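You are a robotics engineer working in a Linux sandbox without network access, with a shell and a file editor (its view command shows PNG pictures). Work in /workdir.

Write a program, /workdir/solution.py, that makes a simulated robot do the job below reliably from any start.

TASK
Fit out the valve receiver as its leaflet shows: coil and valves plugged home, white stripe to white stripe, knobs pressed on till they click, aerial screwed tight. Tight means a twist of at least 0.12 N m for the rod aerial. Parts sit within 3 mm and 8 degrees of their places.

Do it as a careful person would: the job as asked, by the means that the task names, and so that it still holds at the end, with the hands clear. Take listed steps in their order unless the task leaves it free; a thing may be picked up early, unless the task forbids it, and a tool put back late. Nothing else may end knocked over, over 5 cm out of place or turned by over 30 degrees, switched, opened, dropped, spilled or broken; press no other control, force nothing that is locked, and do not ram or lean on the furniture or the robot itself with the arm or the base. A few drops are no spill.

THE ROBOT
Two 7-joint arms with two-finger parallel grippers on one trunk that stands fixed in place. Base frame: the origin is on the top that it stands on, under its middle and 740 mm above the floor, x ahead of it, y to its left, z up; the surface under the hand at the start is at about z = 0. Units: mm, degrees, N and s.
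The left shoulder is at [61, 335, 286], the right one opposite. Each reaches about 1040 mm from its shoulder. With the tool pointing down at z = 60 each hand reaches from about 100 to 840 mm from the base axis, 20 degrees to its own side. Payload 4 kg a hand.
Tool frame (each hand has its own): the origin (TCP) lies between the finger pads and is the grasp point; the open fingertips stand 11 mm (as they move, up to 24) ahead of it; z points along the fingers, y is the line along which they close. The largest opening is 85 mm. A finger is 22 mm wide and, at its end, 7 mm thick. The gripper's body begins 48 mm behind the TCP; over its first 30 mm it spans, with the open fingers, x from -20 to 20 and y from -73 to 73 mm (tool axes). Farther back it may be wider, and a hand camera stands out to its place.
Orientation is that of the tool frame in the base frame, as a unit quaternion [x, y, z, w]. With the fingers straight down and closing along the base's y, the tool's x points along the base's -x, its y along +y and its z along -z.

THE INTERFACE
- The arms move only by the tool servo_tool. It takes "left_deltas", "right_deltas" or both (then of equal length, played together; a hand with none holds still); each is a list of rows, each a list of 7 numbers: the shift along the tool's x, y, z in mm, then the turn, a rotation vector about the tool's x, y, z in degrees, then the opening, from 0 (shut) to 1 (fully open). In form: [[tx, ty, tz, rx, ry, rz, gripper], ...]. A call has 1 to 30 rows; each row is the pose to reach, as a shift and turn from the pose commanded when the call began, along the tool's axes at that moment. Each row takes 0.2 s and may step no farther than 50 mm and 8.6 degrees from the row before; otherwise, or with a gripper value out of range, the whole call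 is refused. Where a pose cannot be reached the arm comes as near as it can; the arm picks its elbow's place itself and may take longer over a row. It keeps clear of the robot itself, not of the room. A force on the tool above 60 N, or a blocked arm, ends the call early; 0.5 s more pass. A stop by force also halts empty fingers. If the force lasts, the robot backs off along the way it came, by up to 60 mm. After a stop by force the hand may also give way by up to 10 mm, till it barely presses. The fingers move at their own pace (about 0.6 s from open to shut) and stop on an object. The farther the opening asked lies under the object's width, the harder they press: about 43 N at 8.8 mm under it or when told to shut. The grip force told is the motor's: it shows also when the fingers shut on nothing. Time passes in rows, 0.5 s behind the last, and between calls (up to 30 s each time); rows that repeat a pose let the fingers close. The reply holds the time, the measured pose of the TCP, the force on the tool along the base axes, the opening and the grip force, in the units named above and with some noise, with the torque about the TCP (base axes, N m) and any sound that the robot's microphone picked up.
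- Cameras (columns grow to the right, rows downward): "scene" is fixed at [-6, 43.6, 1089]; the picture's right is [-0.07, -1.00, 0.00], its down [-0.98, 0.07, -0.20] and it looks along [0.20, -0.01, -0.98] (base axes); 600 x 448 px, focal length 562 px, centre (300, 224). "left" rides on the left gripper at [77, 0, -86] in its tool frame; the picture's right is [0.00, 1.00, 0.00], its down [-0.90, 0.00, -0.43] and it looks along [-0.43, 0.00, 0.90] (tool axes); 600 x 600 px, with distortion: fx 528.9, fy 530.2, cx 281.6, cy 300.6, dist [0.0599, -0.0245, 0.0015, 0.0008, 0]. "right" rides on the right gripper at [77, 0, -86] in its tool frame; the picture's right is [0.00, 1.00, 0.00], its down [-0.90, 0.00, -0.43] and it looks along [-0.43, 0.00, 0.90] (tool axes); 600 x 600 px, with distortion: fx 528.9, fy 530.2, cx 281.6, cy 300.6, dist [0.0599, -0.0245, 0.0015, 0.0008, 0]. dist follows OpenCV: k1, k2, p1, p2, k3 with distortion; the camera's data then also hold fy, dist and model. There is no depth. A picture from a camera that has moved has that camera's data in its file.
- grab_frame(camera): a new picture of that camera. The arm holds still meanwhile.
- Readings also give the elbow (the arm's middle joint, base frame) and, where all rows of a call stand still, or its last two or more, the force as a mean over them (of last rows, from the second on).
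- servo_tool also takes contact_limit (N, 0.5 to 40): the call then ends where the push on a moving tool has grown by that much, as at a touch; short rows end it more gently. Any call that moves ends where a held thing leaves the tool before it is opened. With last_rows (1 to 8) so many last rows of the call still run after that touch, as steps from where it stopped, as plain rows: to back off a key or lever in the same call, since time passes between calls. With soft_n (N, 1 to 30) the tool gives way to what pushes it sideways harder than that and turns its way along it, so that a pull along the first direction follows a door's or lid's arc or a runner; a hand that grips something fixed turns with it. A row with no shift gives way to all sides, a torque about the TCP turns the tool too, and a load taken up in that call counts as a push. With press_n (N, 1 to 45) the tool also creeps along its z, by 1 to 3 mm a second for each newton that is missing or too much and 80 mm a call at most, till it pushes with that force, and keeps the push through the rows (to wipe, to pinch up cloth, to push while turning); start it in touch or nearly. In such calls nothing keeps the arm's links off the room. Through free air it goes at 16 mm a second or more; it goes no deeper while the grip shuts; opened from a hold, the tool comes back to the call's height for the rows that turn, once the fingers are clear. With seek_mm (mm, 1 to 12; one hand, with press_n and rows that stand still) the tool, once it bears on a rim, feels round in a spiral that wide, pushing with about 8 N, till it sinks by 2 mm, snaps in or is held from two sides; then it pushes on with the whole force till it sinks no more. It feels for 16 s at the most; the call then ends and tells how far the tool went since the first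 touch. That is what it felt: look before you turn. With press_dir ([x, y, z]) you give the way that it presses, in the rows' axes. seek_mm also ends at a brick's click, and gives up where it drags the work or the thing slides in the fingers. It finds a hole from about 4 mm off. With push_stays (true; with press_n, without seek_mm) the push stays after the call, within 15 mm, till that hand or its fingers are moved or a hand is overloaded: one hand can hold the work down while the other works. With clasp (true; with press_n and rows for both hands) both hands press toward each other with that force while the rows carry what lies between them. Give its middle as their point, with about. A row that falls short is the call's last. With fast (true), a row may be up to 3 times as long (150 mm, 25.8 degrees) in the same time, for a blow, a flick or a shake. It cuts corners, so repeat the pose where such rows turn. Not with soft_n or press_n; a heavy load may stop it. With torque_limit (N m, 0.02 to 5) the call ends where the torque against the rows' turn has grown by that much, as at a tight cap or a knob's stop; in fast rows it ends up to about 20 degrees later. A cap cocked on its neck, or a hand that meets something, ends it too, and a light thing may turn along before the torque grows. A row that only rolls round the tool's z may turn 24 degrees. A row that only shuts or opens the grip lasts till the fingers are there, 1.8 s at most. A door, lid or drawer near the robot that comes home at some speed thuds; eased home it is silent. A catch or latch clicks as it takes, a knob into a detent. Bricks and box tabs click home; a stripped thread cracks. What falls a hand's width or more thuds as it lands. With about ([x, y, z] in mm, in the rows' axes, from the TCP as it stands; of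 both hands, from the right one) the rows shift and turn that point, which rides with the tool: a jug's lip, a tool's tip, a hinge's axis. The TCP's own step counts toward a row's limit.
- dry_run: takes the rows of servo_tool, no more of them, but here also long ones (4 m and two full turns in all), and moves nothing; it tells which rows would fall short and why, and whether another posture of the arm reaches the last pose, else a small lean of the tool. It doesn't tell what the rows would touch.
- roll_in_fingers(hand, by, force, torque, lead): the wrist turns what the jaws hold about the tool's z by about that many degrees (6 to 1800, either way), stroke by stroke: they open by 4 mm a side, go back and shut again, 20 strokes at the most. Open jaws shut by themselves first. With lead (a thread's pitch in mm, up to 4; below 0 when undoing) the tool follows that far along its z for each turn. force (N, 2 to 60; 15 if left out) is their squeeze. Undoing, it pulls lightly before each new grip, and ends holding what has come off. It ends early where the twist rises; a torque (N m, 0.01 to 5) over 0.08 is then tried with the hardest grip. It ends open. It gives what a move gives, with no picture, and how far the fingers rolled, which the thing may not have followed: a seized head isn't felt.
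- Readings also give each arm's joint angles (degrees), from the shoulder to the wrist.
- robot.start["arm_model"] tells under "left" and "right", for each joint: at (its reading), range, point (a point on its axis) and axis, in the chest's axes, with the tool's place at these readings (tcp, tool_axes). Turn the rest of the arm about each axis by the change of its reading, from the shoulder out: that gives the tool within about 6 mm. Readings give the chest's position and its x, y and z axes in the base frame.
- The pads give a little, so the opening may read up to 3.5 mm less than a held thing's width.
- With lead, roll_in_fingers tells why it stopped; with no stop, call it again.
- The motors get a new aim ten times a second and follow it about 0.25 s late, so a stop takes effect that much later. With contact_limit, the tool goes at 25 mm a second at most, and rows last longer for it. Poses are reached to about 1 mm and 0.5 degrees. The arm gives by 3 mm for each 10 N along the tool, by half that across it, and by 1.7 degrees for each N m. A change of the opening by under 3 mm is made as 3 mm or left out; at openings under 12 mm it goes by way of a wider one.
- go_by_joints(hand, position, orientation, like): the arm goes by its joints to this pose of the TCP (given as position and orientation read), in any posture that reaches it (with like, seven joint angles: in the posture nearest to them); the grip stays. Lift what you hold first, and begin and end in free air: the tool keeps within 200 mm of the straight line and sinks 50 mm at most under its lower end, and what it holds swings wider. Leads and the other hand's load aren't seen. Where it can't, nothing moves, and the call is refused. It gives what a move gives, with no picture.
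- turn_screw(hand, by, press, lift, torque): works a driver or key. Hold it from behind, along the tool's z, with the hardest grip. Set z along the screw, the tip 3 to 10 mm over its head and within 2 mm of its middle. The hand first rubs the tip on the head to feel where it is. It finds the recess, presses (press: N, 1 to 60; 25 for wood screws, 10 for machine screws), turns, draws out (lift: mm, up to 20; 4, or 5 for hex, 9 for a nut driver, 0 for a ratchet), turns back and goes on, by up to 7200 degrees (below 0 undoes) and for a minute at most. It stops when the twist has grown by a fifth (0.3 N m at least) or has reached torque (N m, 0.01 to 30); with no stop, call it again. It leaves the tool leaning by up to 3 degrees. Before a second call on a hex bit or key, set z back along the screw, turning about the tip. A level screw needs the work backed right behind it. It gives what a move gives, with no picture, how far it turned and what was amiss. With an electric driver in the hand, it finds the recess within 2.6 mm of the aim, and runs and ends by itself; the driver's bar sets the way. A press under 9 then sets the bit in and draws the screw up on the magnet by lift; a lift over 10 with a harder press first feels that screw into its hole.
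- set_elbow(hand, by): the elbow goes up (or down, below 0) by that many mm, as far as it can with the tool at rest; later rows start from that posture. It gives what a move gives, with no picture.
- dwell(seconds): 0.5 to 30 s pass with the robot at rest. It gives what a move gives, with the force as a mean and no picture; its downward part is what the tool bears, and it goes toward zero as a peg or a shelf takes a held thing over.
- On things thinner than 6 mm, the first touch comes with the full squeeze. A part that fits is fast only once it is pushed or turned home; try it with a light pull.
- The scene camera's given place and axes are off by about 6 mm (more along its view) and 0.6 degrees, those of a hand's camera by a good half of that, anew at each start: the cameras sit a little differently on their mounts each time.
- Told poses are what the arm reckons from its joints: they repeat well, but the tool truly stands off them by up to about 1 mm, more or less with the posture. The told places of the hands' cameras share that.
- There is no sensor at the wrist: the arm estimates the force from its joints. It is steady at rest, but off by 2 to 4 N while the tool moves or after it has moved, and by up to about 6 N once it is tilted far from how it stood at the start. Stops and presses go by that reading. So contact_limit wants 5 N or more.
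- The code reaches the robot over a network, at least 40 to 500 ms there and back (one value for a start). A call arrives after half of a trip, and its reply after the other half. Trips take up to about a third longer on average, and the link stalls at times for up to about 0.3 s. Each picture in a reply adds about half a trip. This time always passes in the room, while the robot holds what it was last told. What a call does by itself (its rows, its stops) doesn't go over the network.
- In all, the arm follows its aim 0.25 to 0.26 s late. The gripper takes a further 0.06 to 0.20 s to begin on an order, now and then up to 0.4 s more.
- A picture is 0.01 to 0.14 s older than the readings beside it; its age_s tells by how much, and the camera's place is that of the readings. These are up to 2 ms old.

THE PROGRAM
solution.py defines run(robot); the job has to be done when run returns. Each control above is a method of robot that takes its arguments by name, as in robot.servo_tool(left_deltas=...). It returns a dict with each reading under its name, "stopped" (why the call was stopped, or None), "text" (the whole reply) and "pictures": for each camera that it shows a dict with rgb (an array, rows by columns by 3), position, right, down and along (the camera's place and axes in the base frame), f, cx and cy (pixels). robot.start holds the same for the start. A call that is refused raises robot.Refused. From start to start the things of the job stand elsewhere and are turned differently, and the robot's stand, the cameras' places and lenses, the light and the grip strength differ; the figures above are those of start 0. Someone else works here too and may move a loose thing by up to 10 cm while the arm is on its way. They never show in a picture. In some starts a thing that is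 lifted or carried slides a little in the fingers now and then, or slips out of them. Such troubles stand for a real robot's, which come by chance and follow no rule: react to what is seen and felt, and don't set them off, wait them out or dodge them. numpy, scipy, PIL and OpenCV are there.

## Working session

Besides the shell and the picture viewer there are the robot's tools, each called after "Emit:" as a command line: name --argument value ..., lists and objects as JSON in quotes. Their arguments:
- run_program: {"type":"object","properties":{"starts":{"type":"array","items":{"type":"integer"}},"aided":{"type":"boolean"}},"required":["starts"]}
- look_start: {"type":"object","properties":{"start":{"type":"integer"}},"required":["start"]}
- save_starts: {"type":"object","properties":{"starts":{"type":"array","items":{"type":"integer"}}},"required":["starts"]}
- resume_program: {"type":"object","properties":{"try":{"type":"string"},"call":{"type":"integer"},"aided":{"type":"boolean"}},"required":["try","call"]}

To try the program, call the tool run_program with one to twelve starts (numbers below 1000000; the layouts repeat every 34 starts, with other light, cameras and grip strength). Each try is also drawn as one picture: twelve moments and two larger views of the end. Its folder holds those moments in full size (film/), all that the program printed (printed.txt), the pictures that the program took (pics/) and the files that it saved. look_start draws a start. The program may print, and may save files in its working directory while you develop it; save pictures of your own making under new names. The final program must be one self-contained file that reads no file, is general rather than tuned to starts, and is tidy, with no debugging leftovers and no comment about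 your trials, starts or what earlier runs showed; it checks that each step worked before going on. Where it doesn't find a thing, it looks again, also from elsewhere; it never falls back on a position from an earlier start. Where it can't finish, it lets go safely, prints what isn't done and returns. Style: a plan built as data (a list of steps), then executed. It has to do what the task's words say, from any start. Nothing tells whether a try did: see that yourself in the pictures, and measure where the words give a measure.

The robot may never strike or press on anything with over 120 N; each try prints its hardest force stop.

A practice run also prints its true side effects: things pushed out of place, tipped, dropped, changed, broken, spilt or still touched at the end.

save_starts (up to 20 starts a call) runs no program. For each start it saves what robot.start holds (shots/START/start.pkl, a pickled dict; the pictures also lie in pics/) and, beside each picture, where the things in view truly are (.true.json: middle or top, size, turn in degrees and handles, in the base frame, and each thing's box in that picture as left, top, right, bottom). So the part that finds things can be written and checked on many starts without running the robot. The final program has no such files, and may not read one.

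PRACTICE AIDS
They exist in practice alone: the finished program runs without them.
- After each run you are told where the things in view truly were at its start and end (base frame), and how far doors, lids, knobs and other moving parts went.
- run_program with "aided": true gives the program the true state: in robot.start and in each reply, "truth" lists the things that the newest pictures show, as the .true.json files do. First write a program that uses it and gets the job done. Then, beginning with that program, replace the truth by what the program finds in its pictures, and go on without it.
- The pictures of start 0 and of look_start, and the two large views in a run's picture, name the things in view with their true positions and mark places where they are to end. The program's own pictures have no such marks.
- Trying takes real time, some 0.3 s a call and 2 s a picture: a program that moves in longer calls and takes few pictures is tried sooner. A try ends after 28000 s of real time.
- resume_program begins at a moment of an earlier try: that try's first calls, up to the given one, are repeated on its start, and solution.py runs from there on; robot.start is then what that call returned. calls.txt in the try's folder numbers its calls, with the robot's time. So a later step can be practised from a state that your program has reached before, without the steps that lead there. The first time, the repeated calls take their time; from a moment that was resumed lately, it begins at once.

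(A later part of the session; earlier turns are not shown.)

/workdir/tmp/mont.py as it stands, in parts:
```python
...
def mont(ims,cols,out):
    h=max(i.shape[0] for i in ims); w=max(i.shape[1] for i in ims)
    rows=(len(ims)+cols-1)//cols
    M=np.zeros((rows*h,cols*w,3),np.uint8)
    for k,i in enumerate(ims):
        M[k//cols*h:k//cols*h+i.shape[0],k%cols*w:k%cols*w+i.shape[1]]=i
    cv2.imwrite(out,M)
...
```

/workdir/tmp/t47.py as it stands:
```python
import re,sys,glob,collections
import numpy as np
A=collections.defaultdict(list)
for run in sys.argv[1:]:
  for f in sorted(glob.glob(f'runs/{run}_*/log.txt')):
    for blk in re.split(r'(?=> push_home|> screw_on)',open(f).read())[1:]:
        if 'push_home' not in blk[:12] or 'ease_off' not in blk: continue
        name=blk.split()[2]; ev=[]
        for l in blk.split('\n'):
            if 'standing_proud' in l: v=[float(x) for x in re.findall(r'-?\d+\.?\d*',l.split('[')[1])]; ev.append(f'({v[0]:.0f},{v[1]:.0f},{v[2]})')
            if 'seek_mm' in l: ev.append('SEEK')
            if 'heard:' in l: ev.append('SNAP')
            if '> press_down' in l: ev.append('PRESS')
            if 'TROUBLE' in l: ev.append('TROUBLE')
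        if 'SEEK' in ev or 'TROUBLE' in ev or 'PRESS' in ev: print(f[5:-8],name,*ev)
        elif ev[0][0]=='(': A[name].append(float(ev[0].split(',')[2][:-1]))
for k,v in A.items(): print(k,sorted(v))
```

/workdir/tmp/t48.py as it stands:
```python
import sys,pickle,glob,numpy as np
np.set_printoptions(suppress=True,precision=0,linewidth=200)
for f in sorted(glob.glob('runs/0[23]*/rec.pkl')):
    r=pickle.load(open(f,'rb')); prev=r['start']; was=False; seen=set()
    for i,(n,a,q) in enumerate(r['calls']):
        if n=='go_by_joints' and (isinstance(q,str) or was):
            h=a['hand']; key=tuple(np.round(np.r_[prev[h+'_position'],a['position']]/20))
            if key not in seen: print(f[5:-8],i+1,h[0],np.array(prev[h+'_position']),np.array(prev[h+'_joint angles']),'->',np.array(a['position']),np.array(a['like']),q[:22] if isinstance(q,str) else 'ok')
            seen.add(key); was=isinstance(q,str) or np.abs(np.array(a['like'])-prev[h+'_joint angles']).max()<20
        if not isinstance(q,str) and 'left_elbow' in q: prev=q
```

Emit:
run_program --starts '[34,35,36,37,40,41,44,47,51,54,63,64]'

```text
start 34: the program ran to its end; ended at 1355 s after 591 calls; force stops 0; side effects: none; picture: runs/033_start34/film.png
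truly, at the start (base frame, mm): receiver cabinet middle [239.0, -116.0, 46.0], turned 170.0 degrees; green coil middle [420.0, -230.0, 25.0], turned 116.0 degrees; gold valve middle [321.0, -365.0, 24.0], turned -178.0 degrees; silver valve middle [374.0, 271.0, 26.0], turned -101.0 degrees; clear valve middle [295.0, 285.0, 28.0], turned 54.0 degrees; small cream knob middle [454.0, 221.0, 19.0], turned 24.0 degrees; large orange knob middle [413.0, -357.0, 19.0], turned 14.0 degrees; rod aerial middle [231.0, -281.0, 88.0], turned 90.0 degrees; valve receiver leaflet middle [591.0, -51.0, 133.0], turned -89.0 degrees; beige work board middle [311.0, -36.0, 17.0], turned -90.0 degrees
truly, at the end (base frame, mm): receiver cabinet middle [240.0, -117.0, 46.0], turned 170.0 degrees; green coil middle [354.0, -172.0, 119.0], turned 170.0 degrees; red valve middle [293.0, -161.0, 123.0], turned 170.0 degrees; gold valve middle [232.0, -150.0, 122.0], turned 170.0 degrees; silver valve middle [171.0, -139.0, 126.0], turned 170.0 degrees; small cream knob middle [344.0, -99.0, 86.0], turned 127.0 degrees; large orange knob middle [216.0, -76.0, 83.0], turned -136.0 degrees; rod aerial middle [123.0, -55.0, 137.0], turned 179.0 degrees; folded yellow t-shirt middle [67.0, -655.0, 31.0], turned -89.0 degrees; folded yellow t-shirt middle [70.0, -651.0, 10.0], turned -91.0 degrees
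[636] Trouble: the silver valve has shifted in the right hand.
[680] Trouble: the silver valve has shifted in the right hand.
[1355] The receiver is fitted out.
cpu 78 t 1355

start 35: the program ran to its end; ended at 1102 s after 521 calls; force stops 0; side effects: none; picture: runs/033_start35/film.png
truly, at the start (base frame, mm): receiver cabinet middle [294.0, 42.0, 49.0], turned 88.0 degrees; green coil middle [378.0, -382.0, 22.0], turned -165.0 degrees; red valve middle [153.0, -45.0, 24.0], turned 12.0 degrees; gold valve middle [323.0, -307.0, 24.0], turned 32.0 degrees; silver valve middle [275.0, 366.0, 26.0], turned -157.0 degrees; clear valve middle [378.0, 309.0, 28.0], turned -73.0 degrees; small cream knob middle [433.0, 201.0, 19.0], turned 28.0 degrees; large orange knob middle [425.0, -280.0, 19.0], turned -3.0 degrees; rod aerial middle [231.0, -231.0, 88.0], turned 90.0 degrees; valve receiver leaflet middle [588.0, -35.0, 133.0], turned -90.0 degrees; beige work board middle [311.0, 14.0, 17.0], turned -90.0 degrees
truly, at the end (base frame, mm): receiver cabinet middle [295.0, 42.0, 49.0], turned 88.0 degrees; green coil middle [256.0, -81.0, 119.0], turned 88.0 degrees; red valve middle [258.0, -19.0, 124.0], turned 88.0 degrees; gold valve middle [261.0, 43.0, 124.0], turned 88.0 degrees; silver valve middle [263.0, 105.0, 129.0], turned 88.0 degrees; clear valve middle [265.0, 167.0, 133.0], turned 88.0 degrees; small cream knob middle [327.0, -59.0, 86.0], turned 116.0 degrees; large orange knob middle [332.0, 71.0, 86.0], turned 105.0 degrees; rod aerial middle [339.0, 164.0, 142.0], turned -162.0 degrees; folded yellow t-shirt middle [67.0, -605.0, 31.0], turned -89.0 degrees; folded yellow t-shirt middle [70.0, -601.0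, 10.0], turned -91.0 degrees
[1102] The receiver is fitted out.
cpu 69 t 1102

start 36: the program ran to its end; ended at 1320 s after 519 calls; force stops 0; side effects: none; picture: runs/033_start36/film.png
truly, at the start (base frame, mm): receiver cabinet middle [273.0, -54.0, 46.0], turned 3.0 degrees; green coil middle [315.0, -384.0, 25.0], turned -85.0 degrees; red valve middle [230.0, 121.0, 24.0], turned 60.0 degrees; gold valve middle [386.0, -424.0, 24.0], turned -170.0 degrees; silver valve middle [397.0, 268.0, 26.0], turned 112.0 degrees; clear valve middle [500.0, 91.0, 27.0], turned -61.0 degrees; small cream knob middle [295.0, 232.0, 19.0], turned -56.0 degrees; large orange knob middle [506.0, -361.0, 19.0], turned -128.0 degrees; rod aerial middle [281.0, -331.0, 88.0], turned 90.0 degrees; valve receiver leaflet middle [637.0, -100.0, 133.0], turned -90.0 degrees; beige work board middle [361.0, -86.0, 17.0], turned -90.0 degrees
truly, at the end (base frame, mm): receiver cabinet middle [273.0, -55.0, 46.0], turned 2.0 degrees; green coil middle [147.0, -26.0, 114.0], turned 2.0 degrees; red valve middle [209.0, -24.0, 120.0], turned 2.0 degrees; gold valve middle [270.0, -21.0, 122.0], turned 2.0 degrees; silver valve middle [332.0, -18.0, 128.0], turned 2.0 degrees; clear valve middle [394.0, -16.0, 133.0], turned 2.0 degrees; small cream knob middle [174.0, -95.0, 82.0], turned -54.0 degrees; large orange knob middle [304.0, -90.0, 84.0], turned -15.0 degrees; rod aerial middle [397.0, -90.0, 141.0], turned -67.0 degrees; folded yellow t-shirt middle [117.0, -705.0, 31.0], turned -89.0 degrees; folded yellow t-shirt middle [120.0, -701.0, 10.0], turned -91.0 degrees
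[208] Trouble: the green coil has shifted in the left hand.
[1320] The receiver is fitted out.
cpu 66 t 1320

start 37: the program ran to its end; ended at 1167 s after 524 calls; force stops 0; side effects: none; picture: runs/033_start37/film.png
truly, at the start (base frame, mm): receiver cabinet middle [266.0, 64.0, 46.0], turned 13.0 degrees; green coil middle [507.0, -241.0, 25.0], turned -22.0 degrees; red valve middle [193.0, 272.0, 24.0], turned -23.0 degrees; gold valve middle [445.0, -314.0, 24.0], turned -114.0 degrees; silver valve middle [484.0, 95.0, 26.0], turned 109.0 degrees; clear valve middle [447.0, 356.0, 28.0], turned 70.0 degrees; small cream knob middle [371.0, 315.0, 19.0], turned -166.0 degrees; large orange knob middle [474.0, -94.0, 19.0], turned -168.0 degrees; rod aerial middle [281.0, -231.0, 88.0], turned 90.0 degrees; beige work board middle [361.0, 14.0, 17.0], turned -90.0 degrees; valve receiver leaflet middle [647.0, 27.0, 133.0], turned -90.0 degrees
truly, at the end (base frame, mm): receiver cabinet middle [267.0, 63.0, 46.0], turned 13.0 degrees; green coil middle [137.0, 69.0, 114.0], turned 13.0 degrees; red valve middle [197.0, 82.0, 120.0], turned 13.0 degrees; gold valve middle [257.0, 96.0, 122.0], turned 13.0 degrees; small cream knob middle [177.0, 6.0, 82.0], turned -130.0 degrees; rod aerial middle [395.0, 53.0, 142.0], turned -36.0 degrees; folded yellow t-shirt middle [117.0, -605.0, 31.0], turned -89.0 degrees; folded yellow t-shirt middle [120.0, -601.0, 10.0], turned -91.0 degrees
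[1167] The receiver is fitted out.
cpu 62 t 1167

start 40: the program ran to its end; ended at 1479 s after 599 calls; force stops 0; side effects: none; picture: runs/033_start40/film.png
truly, at the start (base frame, mm): receiver cabinet middle [283.0, -45.0, 49.0], turned -87.0 degrees; green coil middle [495.0, -163.0, 25.0], turned -62.0 degrees; red valve middle [197.0, 156.0, 24.0], turned -115.0 degrees; gold valve middle [500.0, -347.0, 24.0], turned -37.0 degrees; silver valve middle [395.0, 64.0, 26.0], turned 21.0 degrees; clear valve middle [519.0, 187.0, 28.0], turned 17.0 degrees; small cream knob middle [482.0, 237.0, 19.0], turned 2.0 degrees; large orange knob middle [298.0, -443.0, 19.0], turned -98.0 degrees; rod aerial middle [281.0, -331.0, 88.0], turned 90.0 degrees; beige work board middle [361.0, -86.0, 17.0], turned -90.0 degrees; valve receiver leaflet middle [644.0, -105.0, 133.0], turned -91.0 degrees
truly, at the end (base frame, mm): receiver cabinet middle [283.0, -45.0, 49.0], turned -87.0 degrees; green coil middle [310.0, 81.0, 119.0], turned -87.0 degrees; red valve middle [313.0, 19.0, 124.0], turned -87.0 degrees; gold valve middle [317.0, -43.0, 124.0], turned -87.0 degrees; silver valve middle [321.0, -105.0, 129.0], turned -87.0 degrees; clear valve middle [324.0, -167.0, 133.0], turned -87.0 degrees; small cream knob middle [241.0, 53.0, 86.0], turned -162.0 degrees; large orange knob middle [249.0, -77.0, 86.0], turned -125.0 degrees; rod aerial middle [250.0, -171.0, 142.0], turned -65.0 degrees; folded yellow t-shirt middle [117.0, -705.0, 31.0], turned -89.0 degrees; folded yellow t-shirt middle [120.0, -701.0, 10.0], turned -91.0 degrees
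[373] Trouble: the red valve has shifted in the left hand.
[418] Trouble: the red valve has shifted in the left hand.
[462] Trouble: the red valve has shifted in the left hand.
[850] Trouble: the clear valve has shifted in the right hand.
[898] Trouble: the clear valve has shifted in the right hand.
[946] Trouble: the clear valve has shifted in the right hand.
[1479] The receiver is fitted out.
cpu 85 t 1479

start 41: the program ran to its end; ended at 1490 s after 593 calls; force stops 0; side effects: none; picture: runs/033_start41/film.png
truly, at the start (base frame, mm): receiver cabinet middle [285.0, 49.0, 49.0], turned 97.0 degrees; green coil middle [451.0, -275.0, 25.0], turned 129.0 degrees; red valve middle [198.0, 329.0, 24.0], turned 10.0 degrees; gold valve middle [479.0, -106.0, 24.0], turned 55.0 degrees; silver valve middle [468.0, 303.0, 26.0], turned -55.0 degrees; clear valve middle [398.0, 208.0, 28.0], turned -110.0 degrees; small cream knob middle [491.0, 212.0, 19.0], turned -36.0 degrees; large orange knob middle [395.0, -333.0, 19.0], turned 6.0 degrees; rod aerial middle [281.0, -231.0, 88.0], turned 90.0 degrees; beige work board middle [361.0, 14.0, 17.0], turned -90.0 degrees; valve receiver leaflet middle [643.0, 105.0, 133.0], turned -89.0 degrees
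truly, at the end (base frame, mm): receiver cabinet middle [285.0, 49.0, 49.0], turned 97.0 degrees; green coil middle [267.0, -78.0, 119.0], turned 97.0 degrees; red valve middle [259.0, -16.0, 124.0], turned 97.0 degrees; gold valve middle [252.0, 45.0, 124.0], turned 97.0 degrees; silver valve middle [244.0, 107.0, 129.0], turned 97.0 degrees; clear valve middle [236.0, 168.0, 133.0], turned 97.0 degrees; small cream knob middle [334.0, -45.0, 86.0], turned 122.0 degrees; large orange knob middle [317.0, 84.0, 86.0], turned 52.0 degrees; rod aerial middle [310.0, 177.0, 142.0], turned -23.0 degrees; folded yellow t-shirt middle [117.0, -605.0, 31.0], turned -89.0 degrees; folded yellow t-shirt middle [120.0, -601.0, 10.0], turned -91.0 degrees
[587] Trouble: the silver valve has shifted in the right hand.
[777] Trouble: the clear valve has shifted in the right hand.
[828] Trouble: the clear valve has shifted in the right hand.
[879] Trouble: the clear valve has shifted in the right hand.
[1193] Trouble: the cabinet is not where it was.
[1490] The receiver is fitted out.
cpu 70 t 1490

start 44: the program ran to its end; ended at 1886 s after 800 calls; force stops 0; side effects: none; picture: runs/033_start44/film.png
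truly, at the start (base frame, mm): receiver cabinet middle [296.0, -108.0, 49.0], turned 134.0 degrees; green coil middle [407.0, -288.0, 25.0], turned -23.0 degrees; red valve middle [205.0, 168.0, 24.0], turned 21.0 degrees; gold valve middle [420.0, -472.0, 24.0], turned 25.0 degrees; silver valve middle [472.0, 166.0, 26.0], turned -127.0 degrees; clear valve middle [404.0, 192.0, 28.0], turned 143.0 degrees; small cream knob middle [339.0, 239.0, 19.0], turned 126.0 degrees; large orange knob middle [296.0, -507.0, 19.0], turned -98.0 degrees; rod aerial middle [281.0, -381.0, 88.0], turned 90.0 degrees; valve receiver leaflet middle [639.0, -216.0, 133.0], turned -90.0 degrees; beige work board middle [361.0, -136.0, 17.0], turned -90.0 degrees
truly, at the end (base frame, mm): receiver cabinet middle [296.0, -108.0, 49.0], turned 134.0 degrees; green coil middle [357.0, -221.0, 120.0], turned 134.0 degrees; red valve middle [314.0, -176.0, 124.0], turned 134.0 degrees; gold valve middle [272.0, -131.0, 124.0], turned 134.0 degrees; silver valve middle [229.0, -87.0, 130.0], turned 134.0 degrees; clear valve middle [186.0, -42.0, 133.0], turned 134.0 degrees; small cream knob middle [391.0, -155.0, 86.0], turned 35.0 degrees; large orange knob middle [302.0, -61.0, 86.0], turned 101.0 degrees; rod aerial middle [239.0, 10.0, 142.0], turned -26.0 degrees; folded yellow t-shirt middle [117.0, -755.0, 31.0], turned -89.0 degrees; folded yellow t-shirt middle [120.0, -751.0, 10.0], turned -91.0 degrees
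[357] Trouble: the red valve has shifted in the right hand.
[545] Trouble: the gold valve does not go into its place.
[591] Trouble: the gold valve has shifted in the left hand.
[748] Trouble: the silver valve has shifted in the right hand.
[903] Trouble: the clear valve has shifted in the right hand.
[1007] Trouble: the cream knob slipped out of the left hand.
[1374] Trouble: the orange knob slipped out of the right hand.
[1886] The receiver is fitted out.
cpu 135 t 1886

start 47: the program ran to its end; ended at 1441 s after 541 calls; force stops 0; side effects: none; picture: runs/033_start47/film.png
truly, at the start (base frame, mm): receiver cabinet middle [289.0, -41.0, 49.0], turned -4.0 degrees; green coil middle [442.0, -295.0, 25.0], turned 2.0 degrees; red valve middle [195.0, 163.0, 24.0], turned -113.0 degrees; gold valve middle [350.0, -326.0, 24.0], turned 95.0 degrees; silver valve middle [307.0, 163.0, 26.0], turned -68.0 degrees; clear valve middle [260.0, 288.0, 28.0], turned -2.0 degrees; small cream knob middle [277.0, 333.0, 19.0], turned -166.0 degrees; large orange knob middle [236.0, -414.0, 19.0], turned -31.0 degrees; rod aerial middle [231.0, -281.0, 88.0], turned 90.0 degrees; valve receiver leaflet middle [587.0, -50.0, 133.0], turned -90.0 degrees; beige work board middle [311.0, -36.0, 17.0], turned -90.0 degrees
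truly, at the end (base frame, mm): receiver cabinet middle [289.0, -41.0, 49.0], turned -5.0 degrees; green coil middle [169.0, 3.0, 119.0], turned -5.0 degrees; red valve middle [230.0, -2.0, 124.0], turned -5.0 degrees; gold valve middle [292.0, -7.0, 125.0], turned -5.0 degrees; silver valve middle [354.0, -12.0, 129.0], turned -5.0 degrees; clear valve middle [416.0, -17.0, 133.0], turned -5.0 degrees; small cream knob middle [187.0, -69.0, 86.0], turned -99.0 degrees; large orange knob middle [316.0, -80.0, 86.0], turned -95.0 degrees; rod aerial middle [410.0, -91.0, 142.0], turned 156.0 degrees; folded yellow t-shirt middle [67.0, -655.0, 31.0], turned -89.0 degrees; folded yellow t-shirt middle [70.0, -651.0, 10.0], turned -91.0 degrees
[585] Trouble: the gold valve does not go into its place.
[1441] The receiver is fitted out.
cpu 65 t 1441

start 51: the program ran to its end; ended at 1541 s after 626 calls; force stops 0; side effects: none; picture: runs/033_start51/film.png
truly, at the start (base frame, mm): receiver cabinet middle [321.0, 14.0, 49.0], turned -90.0 degrees; green coil middle [417.0, -124.0, 25.0], turned -176.0 degrees; red valve middle [139.0, 58.0, 24.0], turned 70.0 degrees; gold valve middle [440.0, 26.0, 24.0], turned 15.0 degrees; silver valve middle [437.0, 314.0, 26.0], turned 22.0 degrees; clear valve middle [390.0, 403.0, 25.0], turned 47.0 degrees; small cream knob middle [440.0, 155.0, 19.0], turned -53.0 degrees; large orange knob middle [322.0, -330.0, 19.0], turned -2.0 degrees; rod aerial middle [231.0, -231.0, 88.0], turned 90.0 degrees; valve receiver leaflet middle [592.0, 46.0, 133.0], turned -89.0 degrees; beige work board middle [311.0, 14.0, 17.0], turned -90.0 degrees
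truly, at the end (base frame, mm): receiver cabinet middle [321.0, 14.0, 49.0], turned -90.0 degrees; green coil middle [355.0, 138.0, 119.0], turned -90.0 degrees; red valve middle [355.0, 76.0, 124.0], turned -90.0 degrees; gold valve middle [355.0, 14.0, 124.0], turned -90.0 degrees; silver valve middle [354.0, -48.0, 129.0], turned -90.0 degrees; clear valve middle [355.0, -109.0, 133.0], turned -90.0 degrees; small cream knob middle [285.0, 114.0, 86.0], turned -42.0 degrees; large orange knob middle [284.0, -16.0, 86.0], turned 142.0 degrees; rod aerial middle [280.0, -110.0, 142.0], turned -149.0 degrees; folded yellow t-shirt middle [67.0, -605.0, 31.0], turned -89.0 degrees; folded yellow t-shirt middle [70.0, -601.0, 10.0], turned -91.0 degrees
[644] Trouble: the silver valve has shifted in the right hand.
[693] Trouble: the silver valve has shifted in the right hand.
[740] Trouble: the silver valve has shifted in the right hand.
[767] Trouble: the silver valve has shifted in the right hand.
[994] Trouble: the clear valve has shifted in the right hand.
[1044] Trouble: the clear valve has shifted in the right hand.
[1541] The receiver is fitted out.
cpu 91 t 1541

start 54: the program ran to its end; ended at 1379 s after 566 calls; force stops 0; side effects: none; picture: runs/033_start54/film.png
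truly, at the start (base frame, mm): receiver cabinet middle [351.0, -83.0, 49.0], turned -92.0 degrees; green coil middle [390.0, -407.0, 25.0], turned 7.0 degrees; red valve middle [205.0, -62.0, 24.0], turned 119.0 degrees; gold valve middle [260.0, -385.0, 24.0], turned -110.0 degrees; silver valve middle [413.0, 266.0, 26.0], turned 2.0 degrees; clear valve middle [348.0, 162.0, 70.0], turned -92.0 degrees; small cream knob middle [400.0, 213.0, 19.0], turned 22.0 degrees; large orange knob middle [352.0, -418.0, 19.0], turned 169.0 degrees; rod aerial middle [254.0, -326.0, 88.0], turned 88.0 degrees; valve receiver leaflet middle [637.0, -100.0, 133.0], turned -90.0 degrees; beige work board middle [341.0, -83.0, 17.0], turned -92.0 degrees
truly, at the end (base frame, mm): receiver cabinet middle [350.0, -84.0, 49.0], turned -92.0 degrees; green coil middle [388.0, 39.0, 119.0], turned -92.0 degrees; red valve middle [386.0, -23.0, 124.0], turned -92.0 degrees; gold valve middle [384.0, -84.0, 124.0], turned -92.0 degrees; silver valve middle [382.0, -147.0, 129.0], turned -92.0 degrees; clear valve middle [380.0, -209.0, 133.0], turned -92.0 degrees; small cream knob middle [317.0, 17.0, 86.0], turned 119.0 degrees; large orange knob middle [313.0, -113.0, 86.0], turned -53.0 degrees; rod aerial middle [306.0, -206.0, 142.0], turned -145.0 degrees; folded yellow t-shirt middle [117.0, -705.0, 31.0], turned -89.0 degrees; folded yellow t-shirt middle [120.0, -701.0, 10.0], turned -91.0 degrees
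[385] Trouble: the red valve does not go into its place.
[1379] The receiver is fitted out.
cpu 85 t 1379

start 63: the program ran to its end; ended at 1478 s after 574 calls; force stops 0; side effects: none; picture: runs/033_start63/film.png
truly, at the start (base frame, mm): receiver cabinet middle [415.0, -4.0, 49.0], turned -95.0 degrees; green coil middle [286.0, -389.0, 24.0], turned -172.0 degrees; red valve middle [225.0, 57.0, 24.0], turned -138.0 degrees; gold valve middle [409.0, -344.0, 24.0], turned 14.0 degrees; silver valve middle [474.0, 327.0, 26.0], turned -128.0 degrees; clear valve middle [393.0, 182.0, 28.0], turned -96.0 degrees; small cream knob middle [363.0, 316.0, 19.0], turned 52.0 degrees; large orange knob middle [476.0, -313.0, 19.0], turned 121.0 degrees; rod aerial middle [270.0, -249.0, 88.0], turned 89.0 degrees; valve receiver leaflet middle [637.0, 0.0, 133.0], turned -90.0 degrees; beige work board middle [353.0, -5.0, 17.0], turned -91.0 degrees
truly, at the end (base frame, mm): receiver cabinet middle [415.0, -4.0, 49.0], turned -95.0 degrees; green coil middle [460.0, 116.0, 119.0], turned -95.0 degrees; red valve middle [455.0, 55.0, 124.0], turned -95.0 degrees; gold valve middle [449.0, -7.0, 125.0], turned -95.0 degrees; silver valve middle [443.0, -69.0, 129.0], turned -95.0 degrees; clear valve middle [438.0, -131.0, 133.0], turned -95.0 degrees; small cream knob middle [388.0, 99.0, 86.0], turned 68.0 degrees; large orange knob middle [377.0, -30.0, 86.0], turned 21.0 degrees; rod aerial middle [364.0, -124.0, 142.0], turned -54.0 degrees; folded yellow t-shirt middle [117.0, -605.0, 31.0], turned -89.0 degrees; folded yellow t-shirt middle [120.0, -601.0, 10.0], turned -91.0 degrees
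[357] Trouble: the red valve has shifted in the right hand.
[986] Trouble: the cream knob is the wrong way up in the left hand.
[1478] The receiver is fitted out.
cpu 100 t 1478

start 64: the program ran to its end; ended at 1369 s after 717 calls; force stops 0; side effects: none; picture: runs/033_start64/film.png
truly, at the start (base frame, mm): receiver cabinet middle [317.0, -173.0, 49.0], turned 15.0 degrees; green coil middle [299.0, -415.0, 25.0], turned 173.0 degrees; red valve middle [258.0, 267.0, 24.0], turned -18.0 degrees; gold valve middle [485.0, -375.0, 24.0], turned 116.0 degrees; silver valve middle [283.0, 244.0, 26.0], turned 153.0 degrees; clear valve middle [423.0, 252.0, 28.0], turned 137.0 degrees; small cream knob middle [463.0, 12.0, 19.0], turned 90.0 degrees; large orange knob middle [419.0, -440.0, 19.0], turned 45.0 degrees; rod aerial middle [271.0, -328.0, 88.0], turned 92.0 degrees; beige work board middle [344.0, -81.0, 17.0], turned -88.0 degrees; valve receiver leaflet middle [643.0, -104.0, 133.0], turned -91.0 degrees
truly, at the end (base frame, mm): receiver cabinet middle [317.0, -174.0, 49.0], turned 15.0 degrees; green coil middle [189.0, -173.0, 119.0], turned 15.0 degrees; red valve middle [248.0, -157.0, 124.0], turned 15.0 degrees; gold valve middle [308.0, -141.0, 124.0], turned 15.0 degrees; silver valve middle [368.0, -125.0, 129.0], turned 15.0 degrees; clear valve middle [428.0, -108.0, 133.0], turned 15.0 degrees; small cream knob middle [230.0, -235.0, 86.0], turned -165.0 degrees; large orange knob middle [356.0, -201.0, 86.0], turned 171.0 degrees; rod aerial middle [447.0, -180.0, 142.0], turned -92.0 degrees; folded yellow t-shirt middle [117.0, -705.0, 31.0], turned -89.0 degrees; folded yellow t-shirt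 middle [120.0, -701.0, 10.0], turned -91.0 degrees
[622] Trouble: the silver valve has shifted in the right hand.
[676] Trouble: the silver valve has shifted in the right hand.
[730] Trouble: the silver valve has shifted in the right hand.
[1368] The receiver is fitted out.
cpu 90 t 1368
```

```bash
cd /workdir; sed -i "s/grep -v 'as was asked'/grep -v 'asked\\\\|it sank\\\\|held thing left'/" tmp/S; tmp/S 033; python tmp/t47.py 033 | grep -v "^[a-z]"
```

```text
033_start34 leant 0 snaps 7 thud 0 crack 0 press_down 1 put_down 1 seek 1 refused 8 rolls 6 tq 3 other: 
033_start35 leant 0 snaps 7 thud 0 crack 0 press_down 1 put_down 0 seek 0 refused 0 rolls 6 tq 3 other: 
033_start36 leant 0 snaps 7 thud 0 crack 0 press_down 0 put_down 0 seek 1 refused 0 rolls 6 tq 3 other: 
033_start37 leant 0 snaps 7 thud 0 crack 0 press_down 1 put_down 0 seek 1 refused 0 rolls 6 tq 3 other: 
033_start40 leant 0 snaps 7 thud 0 crack 0 press_down 0 put_down 1 seek 1 refused 0 rolls 6 tq 3 other: 
033_start41 leant 0 snaps 7 thud 0 crack 0 press_down 0 put_down 0 seek 0 refused 0 rolls 6 tq 3 other: 
033_start44 leant 0 snaps 7 thud 1 crack 0 press_down 1 put_down 2 seek 1 refused 0 rolls 6 tq 3 other: 
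033_start47 leant 0 snaps 7 thud 0 crack 0 press_down 0 put_down 0 seek 2 refused 0 rolls 6 tq 3 other: 
033_start51 leant 0 snaps 7 thud 0 crack 0 press_down 0 put_down 1 seek 2 refused 0 rolls 6 tq 3 other: 
033_start54 leant 0 snaps 7 thud 0 crack 0 press_down 0 put_down 1 seek 3 refused 0 rolls 6 tq 3 other: 
033_start63 leant 0 snaps 7 thud 0 crack 0 press_down 0 put_down 1 seek 0 refused 0 rolls 6 tq 3 other: 
033_start64 leant 0 snaps 7 thud 0 crack 0 press_down 1 put_down 0 seek 1 refused 48 rolls 6 tq 3 other: 
033_start34 gold (0,0,8.1) SEEK (0,-1,8.2) SNAP
033_start34 cream (-0,-1,0.7) (-0,-1,0.7) (0,-2,-0.0) PRESS SNAP
033_start35 cream (0,1,0.5) (0,1,0.5) (1,1,-0.1) PRESS SNAP
033_start36 cream (0,-1,10.5) SEEK (-1,2,-0.5) SNAP
033_start37 green (1,0,7.8) SEEK (1,1,4.8) SNAP
033_start37 cream (-0,1,-0.1) (-0,1,-0.1) (-0,2,0.1) PRESS SNAP
033_start40 green (-0,-0,9.1) SEEK (-1,0,5.5) SNAP
033_start44 gold (-0,-1,12.9) SEEK (2,-4,11.4) (0,-1,10.5) TROUBLE
033_start44 orange (0,1,0.6) (0,1,0.6) (0,1,0.6) PRESS SNAP
033_start47 green (-0,0,8.1) SEEK (1,2,5.9) SNAP
033_start47 gold (-0,-0,10.0) SEEK (2,-3,10.6) (0,-1,12.1) TROUBLE
033_start51 green (0,0,8.7) SEEK (0,0,7.2) SNAP
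033_start51 clear (-0,-0,10.2) SEEK SNAP
033_start54 green (-0,-0,9.5) SEEK (-0,-1,5.6) SNAP
033_start54 red (-0,0,11.6) SEEK (0,2,12.3) (0,1,11.6) TROUBLE
033_start54 red (-0,0,12.2) SEEK (-0,-2,6.1) SNAP
033_start64 gold (1,-0,9.9) SEEK (-0,-4,2.0) SNAP
033_start64 orange (0,0,0.8) (0,0,0.8) (-1,0,0.6) PRESS SNAP
```

View /workdir/runs/033_start37/film.png

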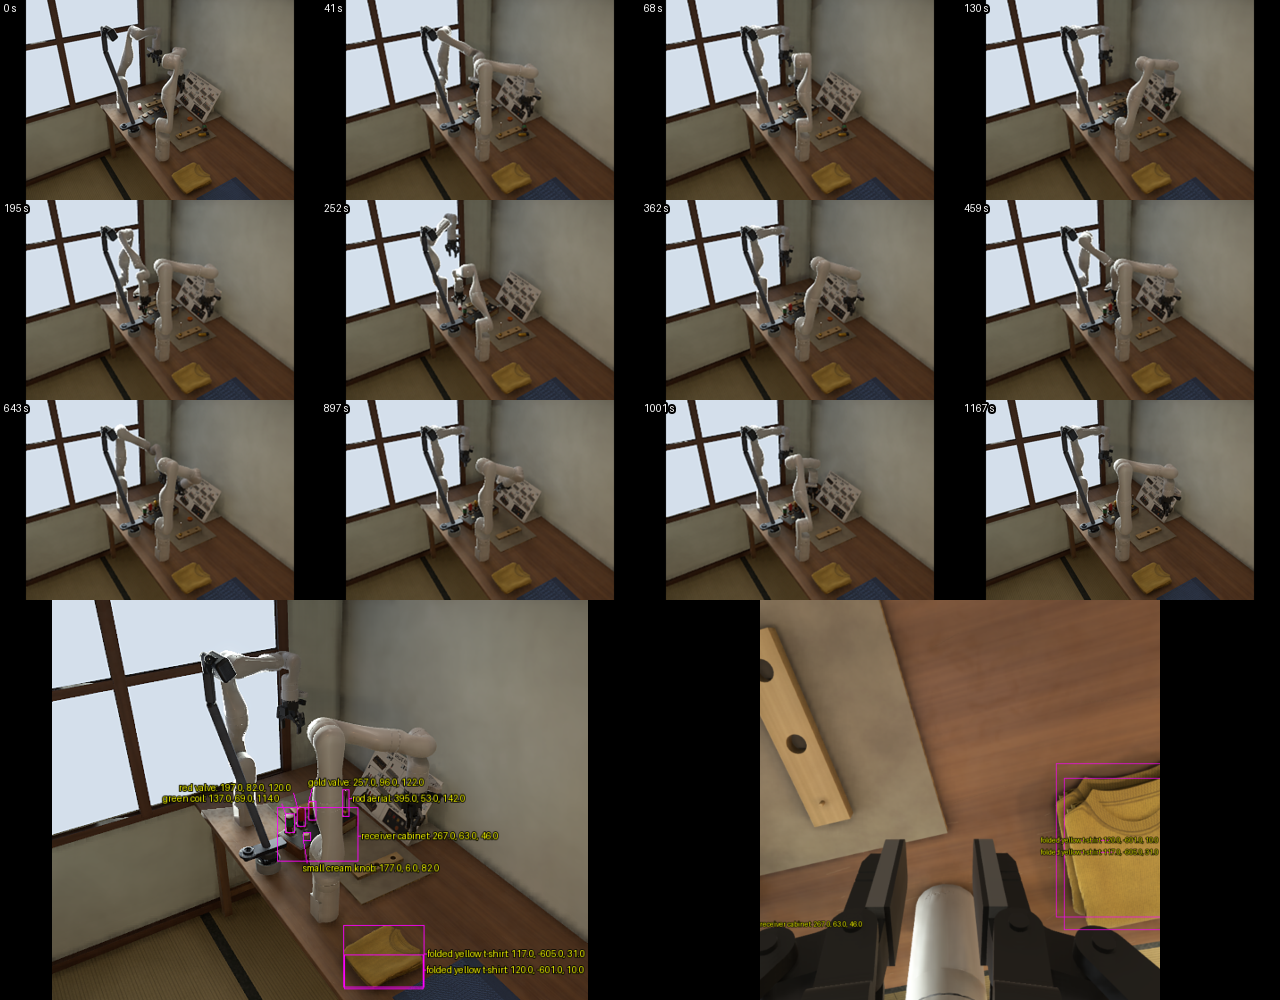

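```bash
cd /workdir && python tmp/t48.py | grep 033_ | sed -E 's/ +/ /g; s/\. / /g; s/\.\]/]/g' | cut -c10-140 | head -50; cat > tmp/t49.py <<'EOF'
import sys,glob,os,cv2,re
sys.path.insert(0,'tmp'); from mont import mont
ims=[]
for d in sys.argv[1:]:
    fs=sorted(glob.glob(d+'/pics/*.png'),key=lambda f:int(os.path.basename(f).split('_')[0]))
    ims.append(cv2.resize(cv2.imread(fs[-2]),(420,420)))
mont(ims,3,'tmp/a.png')
EOF
python tmp/t49.py runs/033_start37 runs/033_start34 runs/032_start22
```

```text
34 366 l [351 37 329] [ 20 3 -3 109 -36 59 84] -> [330 -50 420] [ 54 22 0 58 -0 100 0] it found no way there;
34 368 l [351 37 329] [ 20 3 -3 109 -36 59 84] -> [351 37 329] [ 23 3 0 109 -36 59 84] ok
34 386 l [351 37 329] [ 20 3 -3 109 -36 59 84] -> [300 384 330] [-13 -9 0 110 -0 79 0] ok
64 285 r [350 -38 314] [ 20 5 6 119 -55 58 -117] -> [ 364 -122 248] [ 35 11 0 106 2 62 26] it found no way there;
64 287 r [350 -38 314] [ 20 5 6 119 -55 58 -117] -> [ 364 -122 290] [ 35 9 0 100 1 70 26] it found no way there;
64 289 r [350 -38 314] [ 20 5 6 119 -55 58 -117] -> [350 -38 314] [ 14 5 0 119 -54 58 -118] ok
64 295 r [350 -38 314] [ 20 5 6 119 -55 58 -117] -> [ 364 -122 350] [35 7 0 91 1 81 26] it found no way there;
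64 297 r [350 -38 314] [ 20 5 6 119 -55 58 -117] -> [350 -38 335] [ 14 3 0 116 -52 60 -122] ok
64 298 r [351 -38 336] [ 20 3 6 116 -52 61 -122] -> [ 364 -122 248] [ 35 11 0 106 2 62 26] it found no way there;
64 300 r [351 -38 336] [ 20 3 6 116 -52 61 -122] -> [350 -38 335] [ 14 3 0 116 -52 60 -122] ok
64 301 r [350 -39 335] [ 20 3 6 116 -52 61 -122] -> [ 364 -122 350] [35 7 0 91 1 81 26] it found no way there;
64 303 r [350 -39 335] [ 20 3 6 116 -52 61 -122] -> [ 400 -100 360] [34 13 0 81 0 85 0] it found no way there;
64 305 r [350 -39 335] [ 20 3 6 116 -52 61 -122] -> [350 -38 314] [ 14 5 0 119 -54 58 -118] ok
64 306 r [350 -38 313] [ 20 5 6 119 -55 58 -117] -> [ 400 -100 360] [34 13 0 81 0 85 0] it found no way there;
64 321 r [350 -38 334] [ 20 3 6 116 -52 61 -122] -> [ 400 -100 360] [34 13 0 81 0 85 0] it found no way there;
64 323 r [350 -38 334] [ 20 3 6 116 -52 61 -122] -> [330 50 420] [ 54 22 0 58 0 100 0] ok
64 338 r [350 -42 316] [ 18 4 5 119 -54 59 -118] -> [ 364 -122 249] [ 35 11 0 106 2 62 26] it found no way there;
64 340 r [350 -42 316] [ 18 4 5 119 -54 59 -118] -> [ 364 -122 291] [ 35 9 0 100 1 70 26] it found no way there;
64 342 r [350 -42 316] [ 18 4 5 119 -54 59 -118] -> [350 -42 316] [ 13 5 0 118 -54 59 -118] ok
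64 348 r [350 -42 316] [ 18 4 5 119 -54 59 -118] -> [ 364 -122 351] [35 7 0 91 1 81 26] it found no way there;
64 350 r [350 -42 316] [ 18 4 5 119 -54 59 -118] -> [350 -42 335] [ 13 3 0 116 -52 61 -122] ok
64 351 r [350 -42 336] [ 18 3 5 116 -52 61 -121] -> [ 364 -122 249] [ 35 11 0 106 2 62 26] it found no way there;
64 353 r [350 -42 336] [ 18 3 5 116 -52 61 -121] -> [350 -42 335] [ 13 3 0 116 -52 61 -122] ok
64 354 r [350 -42 335] [ 18 3 5 116 -52 61 -121] -> [ 364 -122 351] [35 7 0 91 1 81 26] it found no way there;
64 358 r [350 -42 335] [ 18 3 5 116 -52 61 -121] -> [350 -42 316] [ 13 5 0 118 -54 59 -118] ok
64 359 r [350 -42 316] [ 18 4 5 119 -54 59 -118] -> [ 400 -100 360] [34 13 0 81 0 85 0] it found no way there;
```

View /workdir/tmp/a.png

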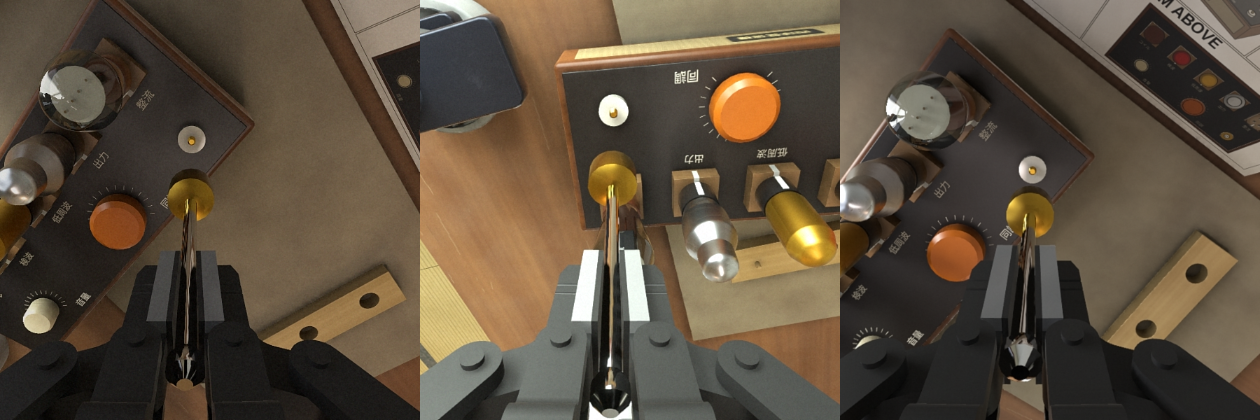

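```bash
cd /workdir && tmp/L 033 41 1170 1275 150 | grep  "confirm_cab\|find_cab\|TROUBLE\|pic" | tail -22 | tr '\n' '|'; echo; echo; tmp/L 033 63 940 1080 150 | grep "cream\|check_hold\|> \|slipped"; echo; tmp/L 033 44 990 1560 150 | grep "find cream\|find orange\|check_hold\|> [hpf]\|slipped\|choose" | cut -c1-130
```

```text
1173.5 #521 pic left|1177.6 #523 pic right|1184.3 #525 pic right|1192.8 #528 pic left|1192.8 find_cabinet True [284.2 48.3 88.7 -0.2 0.4 97.3]|1192.8 TROUBLE the cabinet is not where it was|1214.3 #533 pic right|1214.3 #534 pic left|1220.8 #536 pic left|1226.9 #538 pic left|1233.0 #540 pic left|1246.4 #543 pic right|1246.4 confirm_cabinet 0.74 [282.9 48.9 87.4 0.3 0.5 97.2]|1248.4 #545 pic right|1248.4 confirm_cabinet 0.75 [282.9 49. 87.4 0.3 0.5 97.2]|

 954.8 confirm cream knob True 0.69 [363.3 316.5 10.6] [-1 0 100]
 954.8 confirm cream knob True 0.69 [363.3 316.5 10.7] [-1 0 100]
 954.8 choose_grasp cream knob left cost 9 w 28/48 at [363.1 316.6 37.1] lean 1 on part [0. 0. 26.5]
 959.6 confirm cream knob True 0.70 [363.3 316.4 11.2] [-1 1 100]
 959.6 confirm cream knob True 0.70 [363.3 316.4 11.2] [-1 1 100]
 959.6 choose_grasp cream knob left cost 8 w 28/48 at [363. 316.6 37.7] lean 1 on part [0. -0. 26.5]
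 971.8 > line_up left
 984.2 check_hold left [-1.7 -0.3 28.6] [0.9 -1.3 -100.]
 986.4 check_hold left [-1.4 -0.6 8.6] [-0.3 0.5 100.]
 986.4 TROUBLE the cream knob is the wrong way up in the left hand
 986.4 PRINT Trouble: the cream knob is the wrong way up in the left hand.
 986.4 > recover 
 988.8 > push_home cream knob
 988.8 > hand_over left
 988.8 check_hold left [-0.9 -0.2 30.7] [3.4 0.4 -99.9]
 988.8 > put_down left
1014.3 > pick_up cream knob
1014.3 > close_in cream knob
1014.3 choose_grasp cream knob right cost 14 w 28/48 at [252.5 -2.9 34.4] lean 0 on part [0. 0. 26.5]
1024.2 > look_twice right
1031.2 confirm cream knob True 0.45 [251.7 -3.1 11.1] [1 0 100]
1031.2 confirm cream knob True 0.45 [251.7 -3.2 11.6] [2 0 100]
1031.2 choose_grasp cream knob right cost 11 w 28/48 at [252.2 -3.2 38.] lean 1 on part [0. 0. 26.5]
1037.1 confirm cream knob True 0.46 [251.8 -3.3 12.1] [2 0 100]
1037.1 confirm cream knob True 0.46 [251.8 -3.3 12.1] [2 0 100]
1037.1 choose_grasp cream knob right cost 10 w 28/48 at [252.3 -3.4 38.6] lean 1 on part [0. 0. 26.5]
1051.0 > line_up right
1053.5 check_hold right [-1.9 0. 28.] [-0.9 -0.7 -100.]
1055.7 check_hold right [-1.6 0.4 28.7] [-0.9 -0.5 -100.]

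 993.0 choose_grasp cream knob left cost 8 w 28/48 at [337.9 239.8 38.2] lean 1 on part [-0. 0. 26.5]
1006.6 TROUBLE the cream knob slipped out of the left hand
1006.6 PRINT Trouble: the cream knob slipped out of the left hand.
1006.6 > push_home cream knob
1006.6 > pick_up cream knob
1006.6 > find_again cream knob
1039.7 find orange knob False -
1039.7 find cream knob True 0.46 [421.3 140.8 23.5] [53 85 5]
1039.7 choose_grasp cream knob left cost 29 w 28/48 at [428.7 159.8 41.8] lean 24 on part [-17.4 3.7 20.9]
1061.2 choose_grasp cream knob left cost 31 w 28/48 at [428.6 160. 41.3] lean 23 on part [-17.4 3.7 20.9]
1064.8 choose_grasp cream knob left cost 29 w 28/48 at [428.6 160. 41.9] lean 23 on part [-17.4 3.7 20.9]
1075.2 > hand_over left
1075.2 check_hold left [6.7 -0.2 29.4] [-61.9 0.4 -78.5]
1075.2 > put_down left
1093.6 > pick_up cream knob
1093.6 choose_grasp cream knob right cost 12 w 28/48 at [436. -74.4 36.6] lean 0 on part [-13.2 2.7 10.]
1114.9 choose_grasp cream knob right cost 13 w 28/48 at [430.1 -79.7 39.1] lean 2 on part [-13.2 2.7 10.]
1119.5 choose_grasp cream knob right cost 14 w 28/48 at [429.7 -80.1 39.5] lean 10 on part [-13.2 2.7 13.]
1131.3 > hand_over right
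1131.3 check_hold right [-7.4 0.1 15.3] [97.3 1.3 -22.9]
1131.3 > put_down right
1157.4 > pick_up cream knob
1157.4 choose_grasp cream knob right cost 12 w 28/48 at [435.8 -73.9 38.3] lean 0 on part [-13.2 -2.6 10.]
1172.8 choose_grasp cream knob right cost 15 w 28/48 at [435.9 -73.1 36.] lean 8 on part [-13.2 -2.7 10.]
1177.0 choose_grasp cream knob right cost 13 w 28/48 at [435.7 -73.1 37.6] lean 5 on part [-13.2 -2.7 10.]
1188.5 > hand_over right
1188.5 check_hold right [10.7 0.4 12.9] [-99.9 -0.5 5.1]
1199.4 check_hold right [9.9 0.8 13.6] [-99.7 -2.9 7.5]
1216.4 check_hold left [-0.7 0. 27.9] [-0.9 -1.3 -100.]
1218.0 check_hold left [-0.7 0. 27.7] [-1. -1. -100.]
1244.7 > push_home orange knob
1244.7 > pick_up orange knob
1244.7 > find_again orange knob
1276.3 find orange knob False -
1276.3 find orange knob False -
1300.7 find orange knob False -
1300.7 find orange knob False -
1338.8 find orange knob True 0.26 [295.5 -507.5 7.7] [4 2 100]
1338.8 choose_grasp orange knob right cost 14 w 46/66 at [296.7 -506.9 35.1] lean 3 on part [0. 0. 27.5]
1360.0 choose_grasp orange knob right cost 9 w 46/66 at [296.4 -506.4 33.9] lean 1 on part [-0. 0. 24.5]
1363.9 choose_grasp orange knob right cost 8 w 46/66 at [296.4 -506.4 34.5] lean 1 on part [0. 0. 24.5]
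1373.8 TROUBLE the orange knob slipped out of the right hand
1373.8 PRINT Trouble: the orange knob slipped out of the right hand.
1375.4 > push_home orange knob
1375.4 > pick_up orange knob
1375.4 > find_again orange knob
1408.9 find orange knob False -
1408.9 find orange knob False -
1433.1 find orange knob False -
1433.1 find orange knob False -
1471.2 find orange knob True 0.27 [289.5 -503.9 8.5] [6 3 100]
1471.2 choose_grasp orange knob right cost 11 w 46/66 at [291. -503.3 33.] lean 4 on part [0. 0. 24.5]
1490.5 choose_grasp orange knob right cost 9 w 46/66 at [290.6 -503.1 33.8] lean 1 on part [0. 0. 24.5]
1494.3 choose_grasp orange knob right cost 8 w 46/66 at [290.5 -503. 34.4] lean 1 on part [0. 0. 24.5]
1511.6 check_hold right [0.9 0.4 30.6] [-3.5 0.3 -99.9]
1513.3 check_hold right [0.7 0.3 30.7] [-3.4 0.4 -99.9]
1532.1 check_hold right [-0.3 0.2 27.4] [-1.9 0.4 -100.]
1537.2 > press_down right orange knob
1559.8 > pick_up rod aerial
1559.8 choose_grasp rod aerial right cost 6 w 5/25 at [281.1 -380.3 125.2] lean 0 on part [0. 0. 99.9]
```

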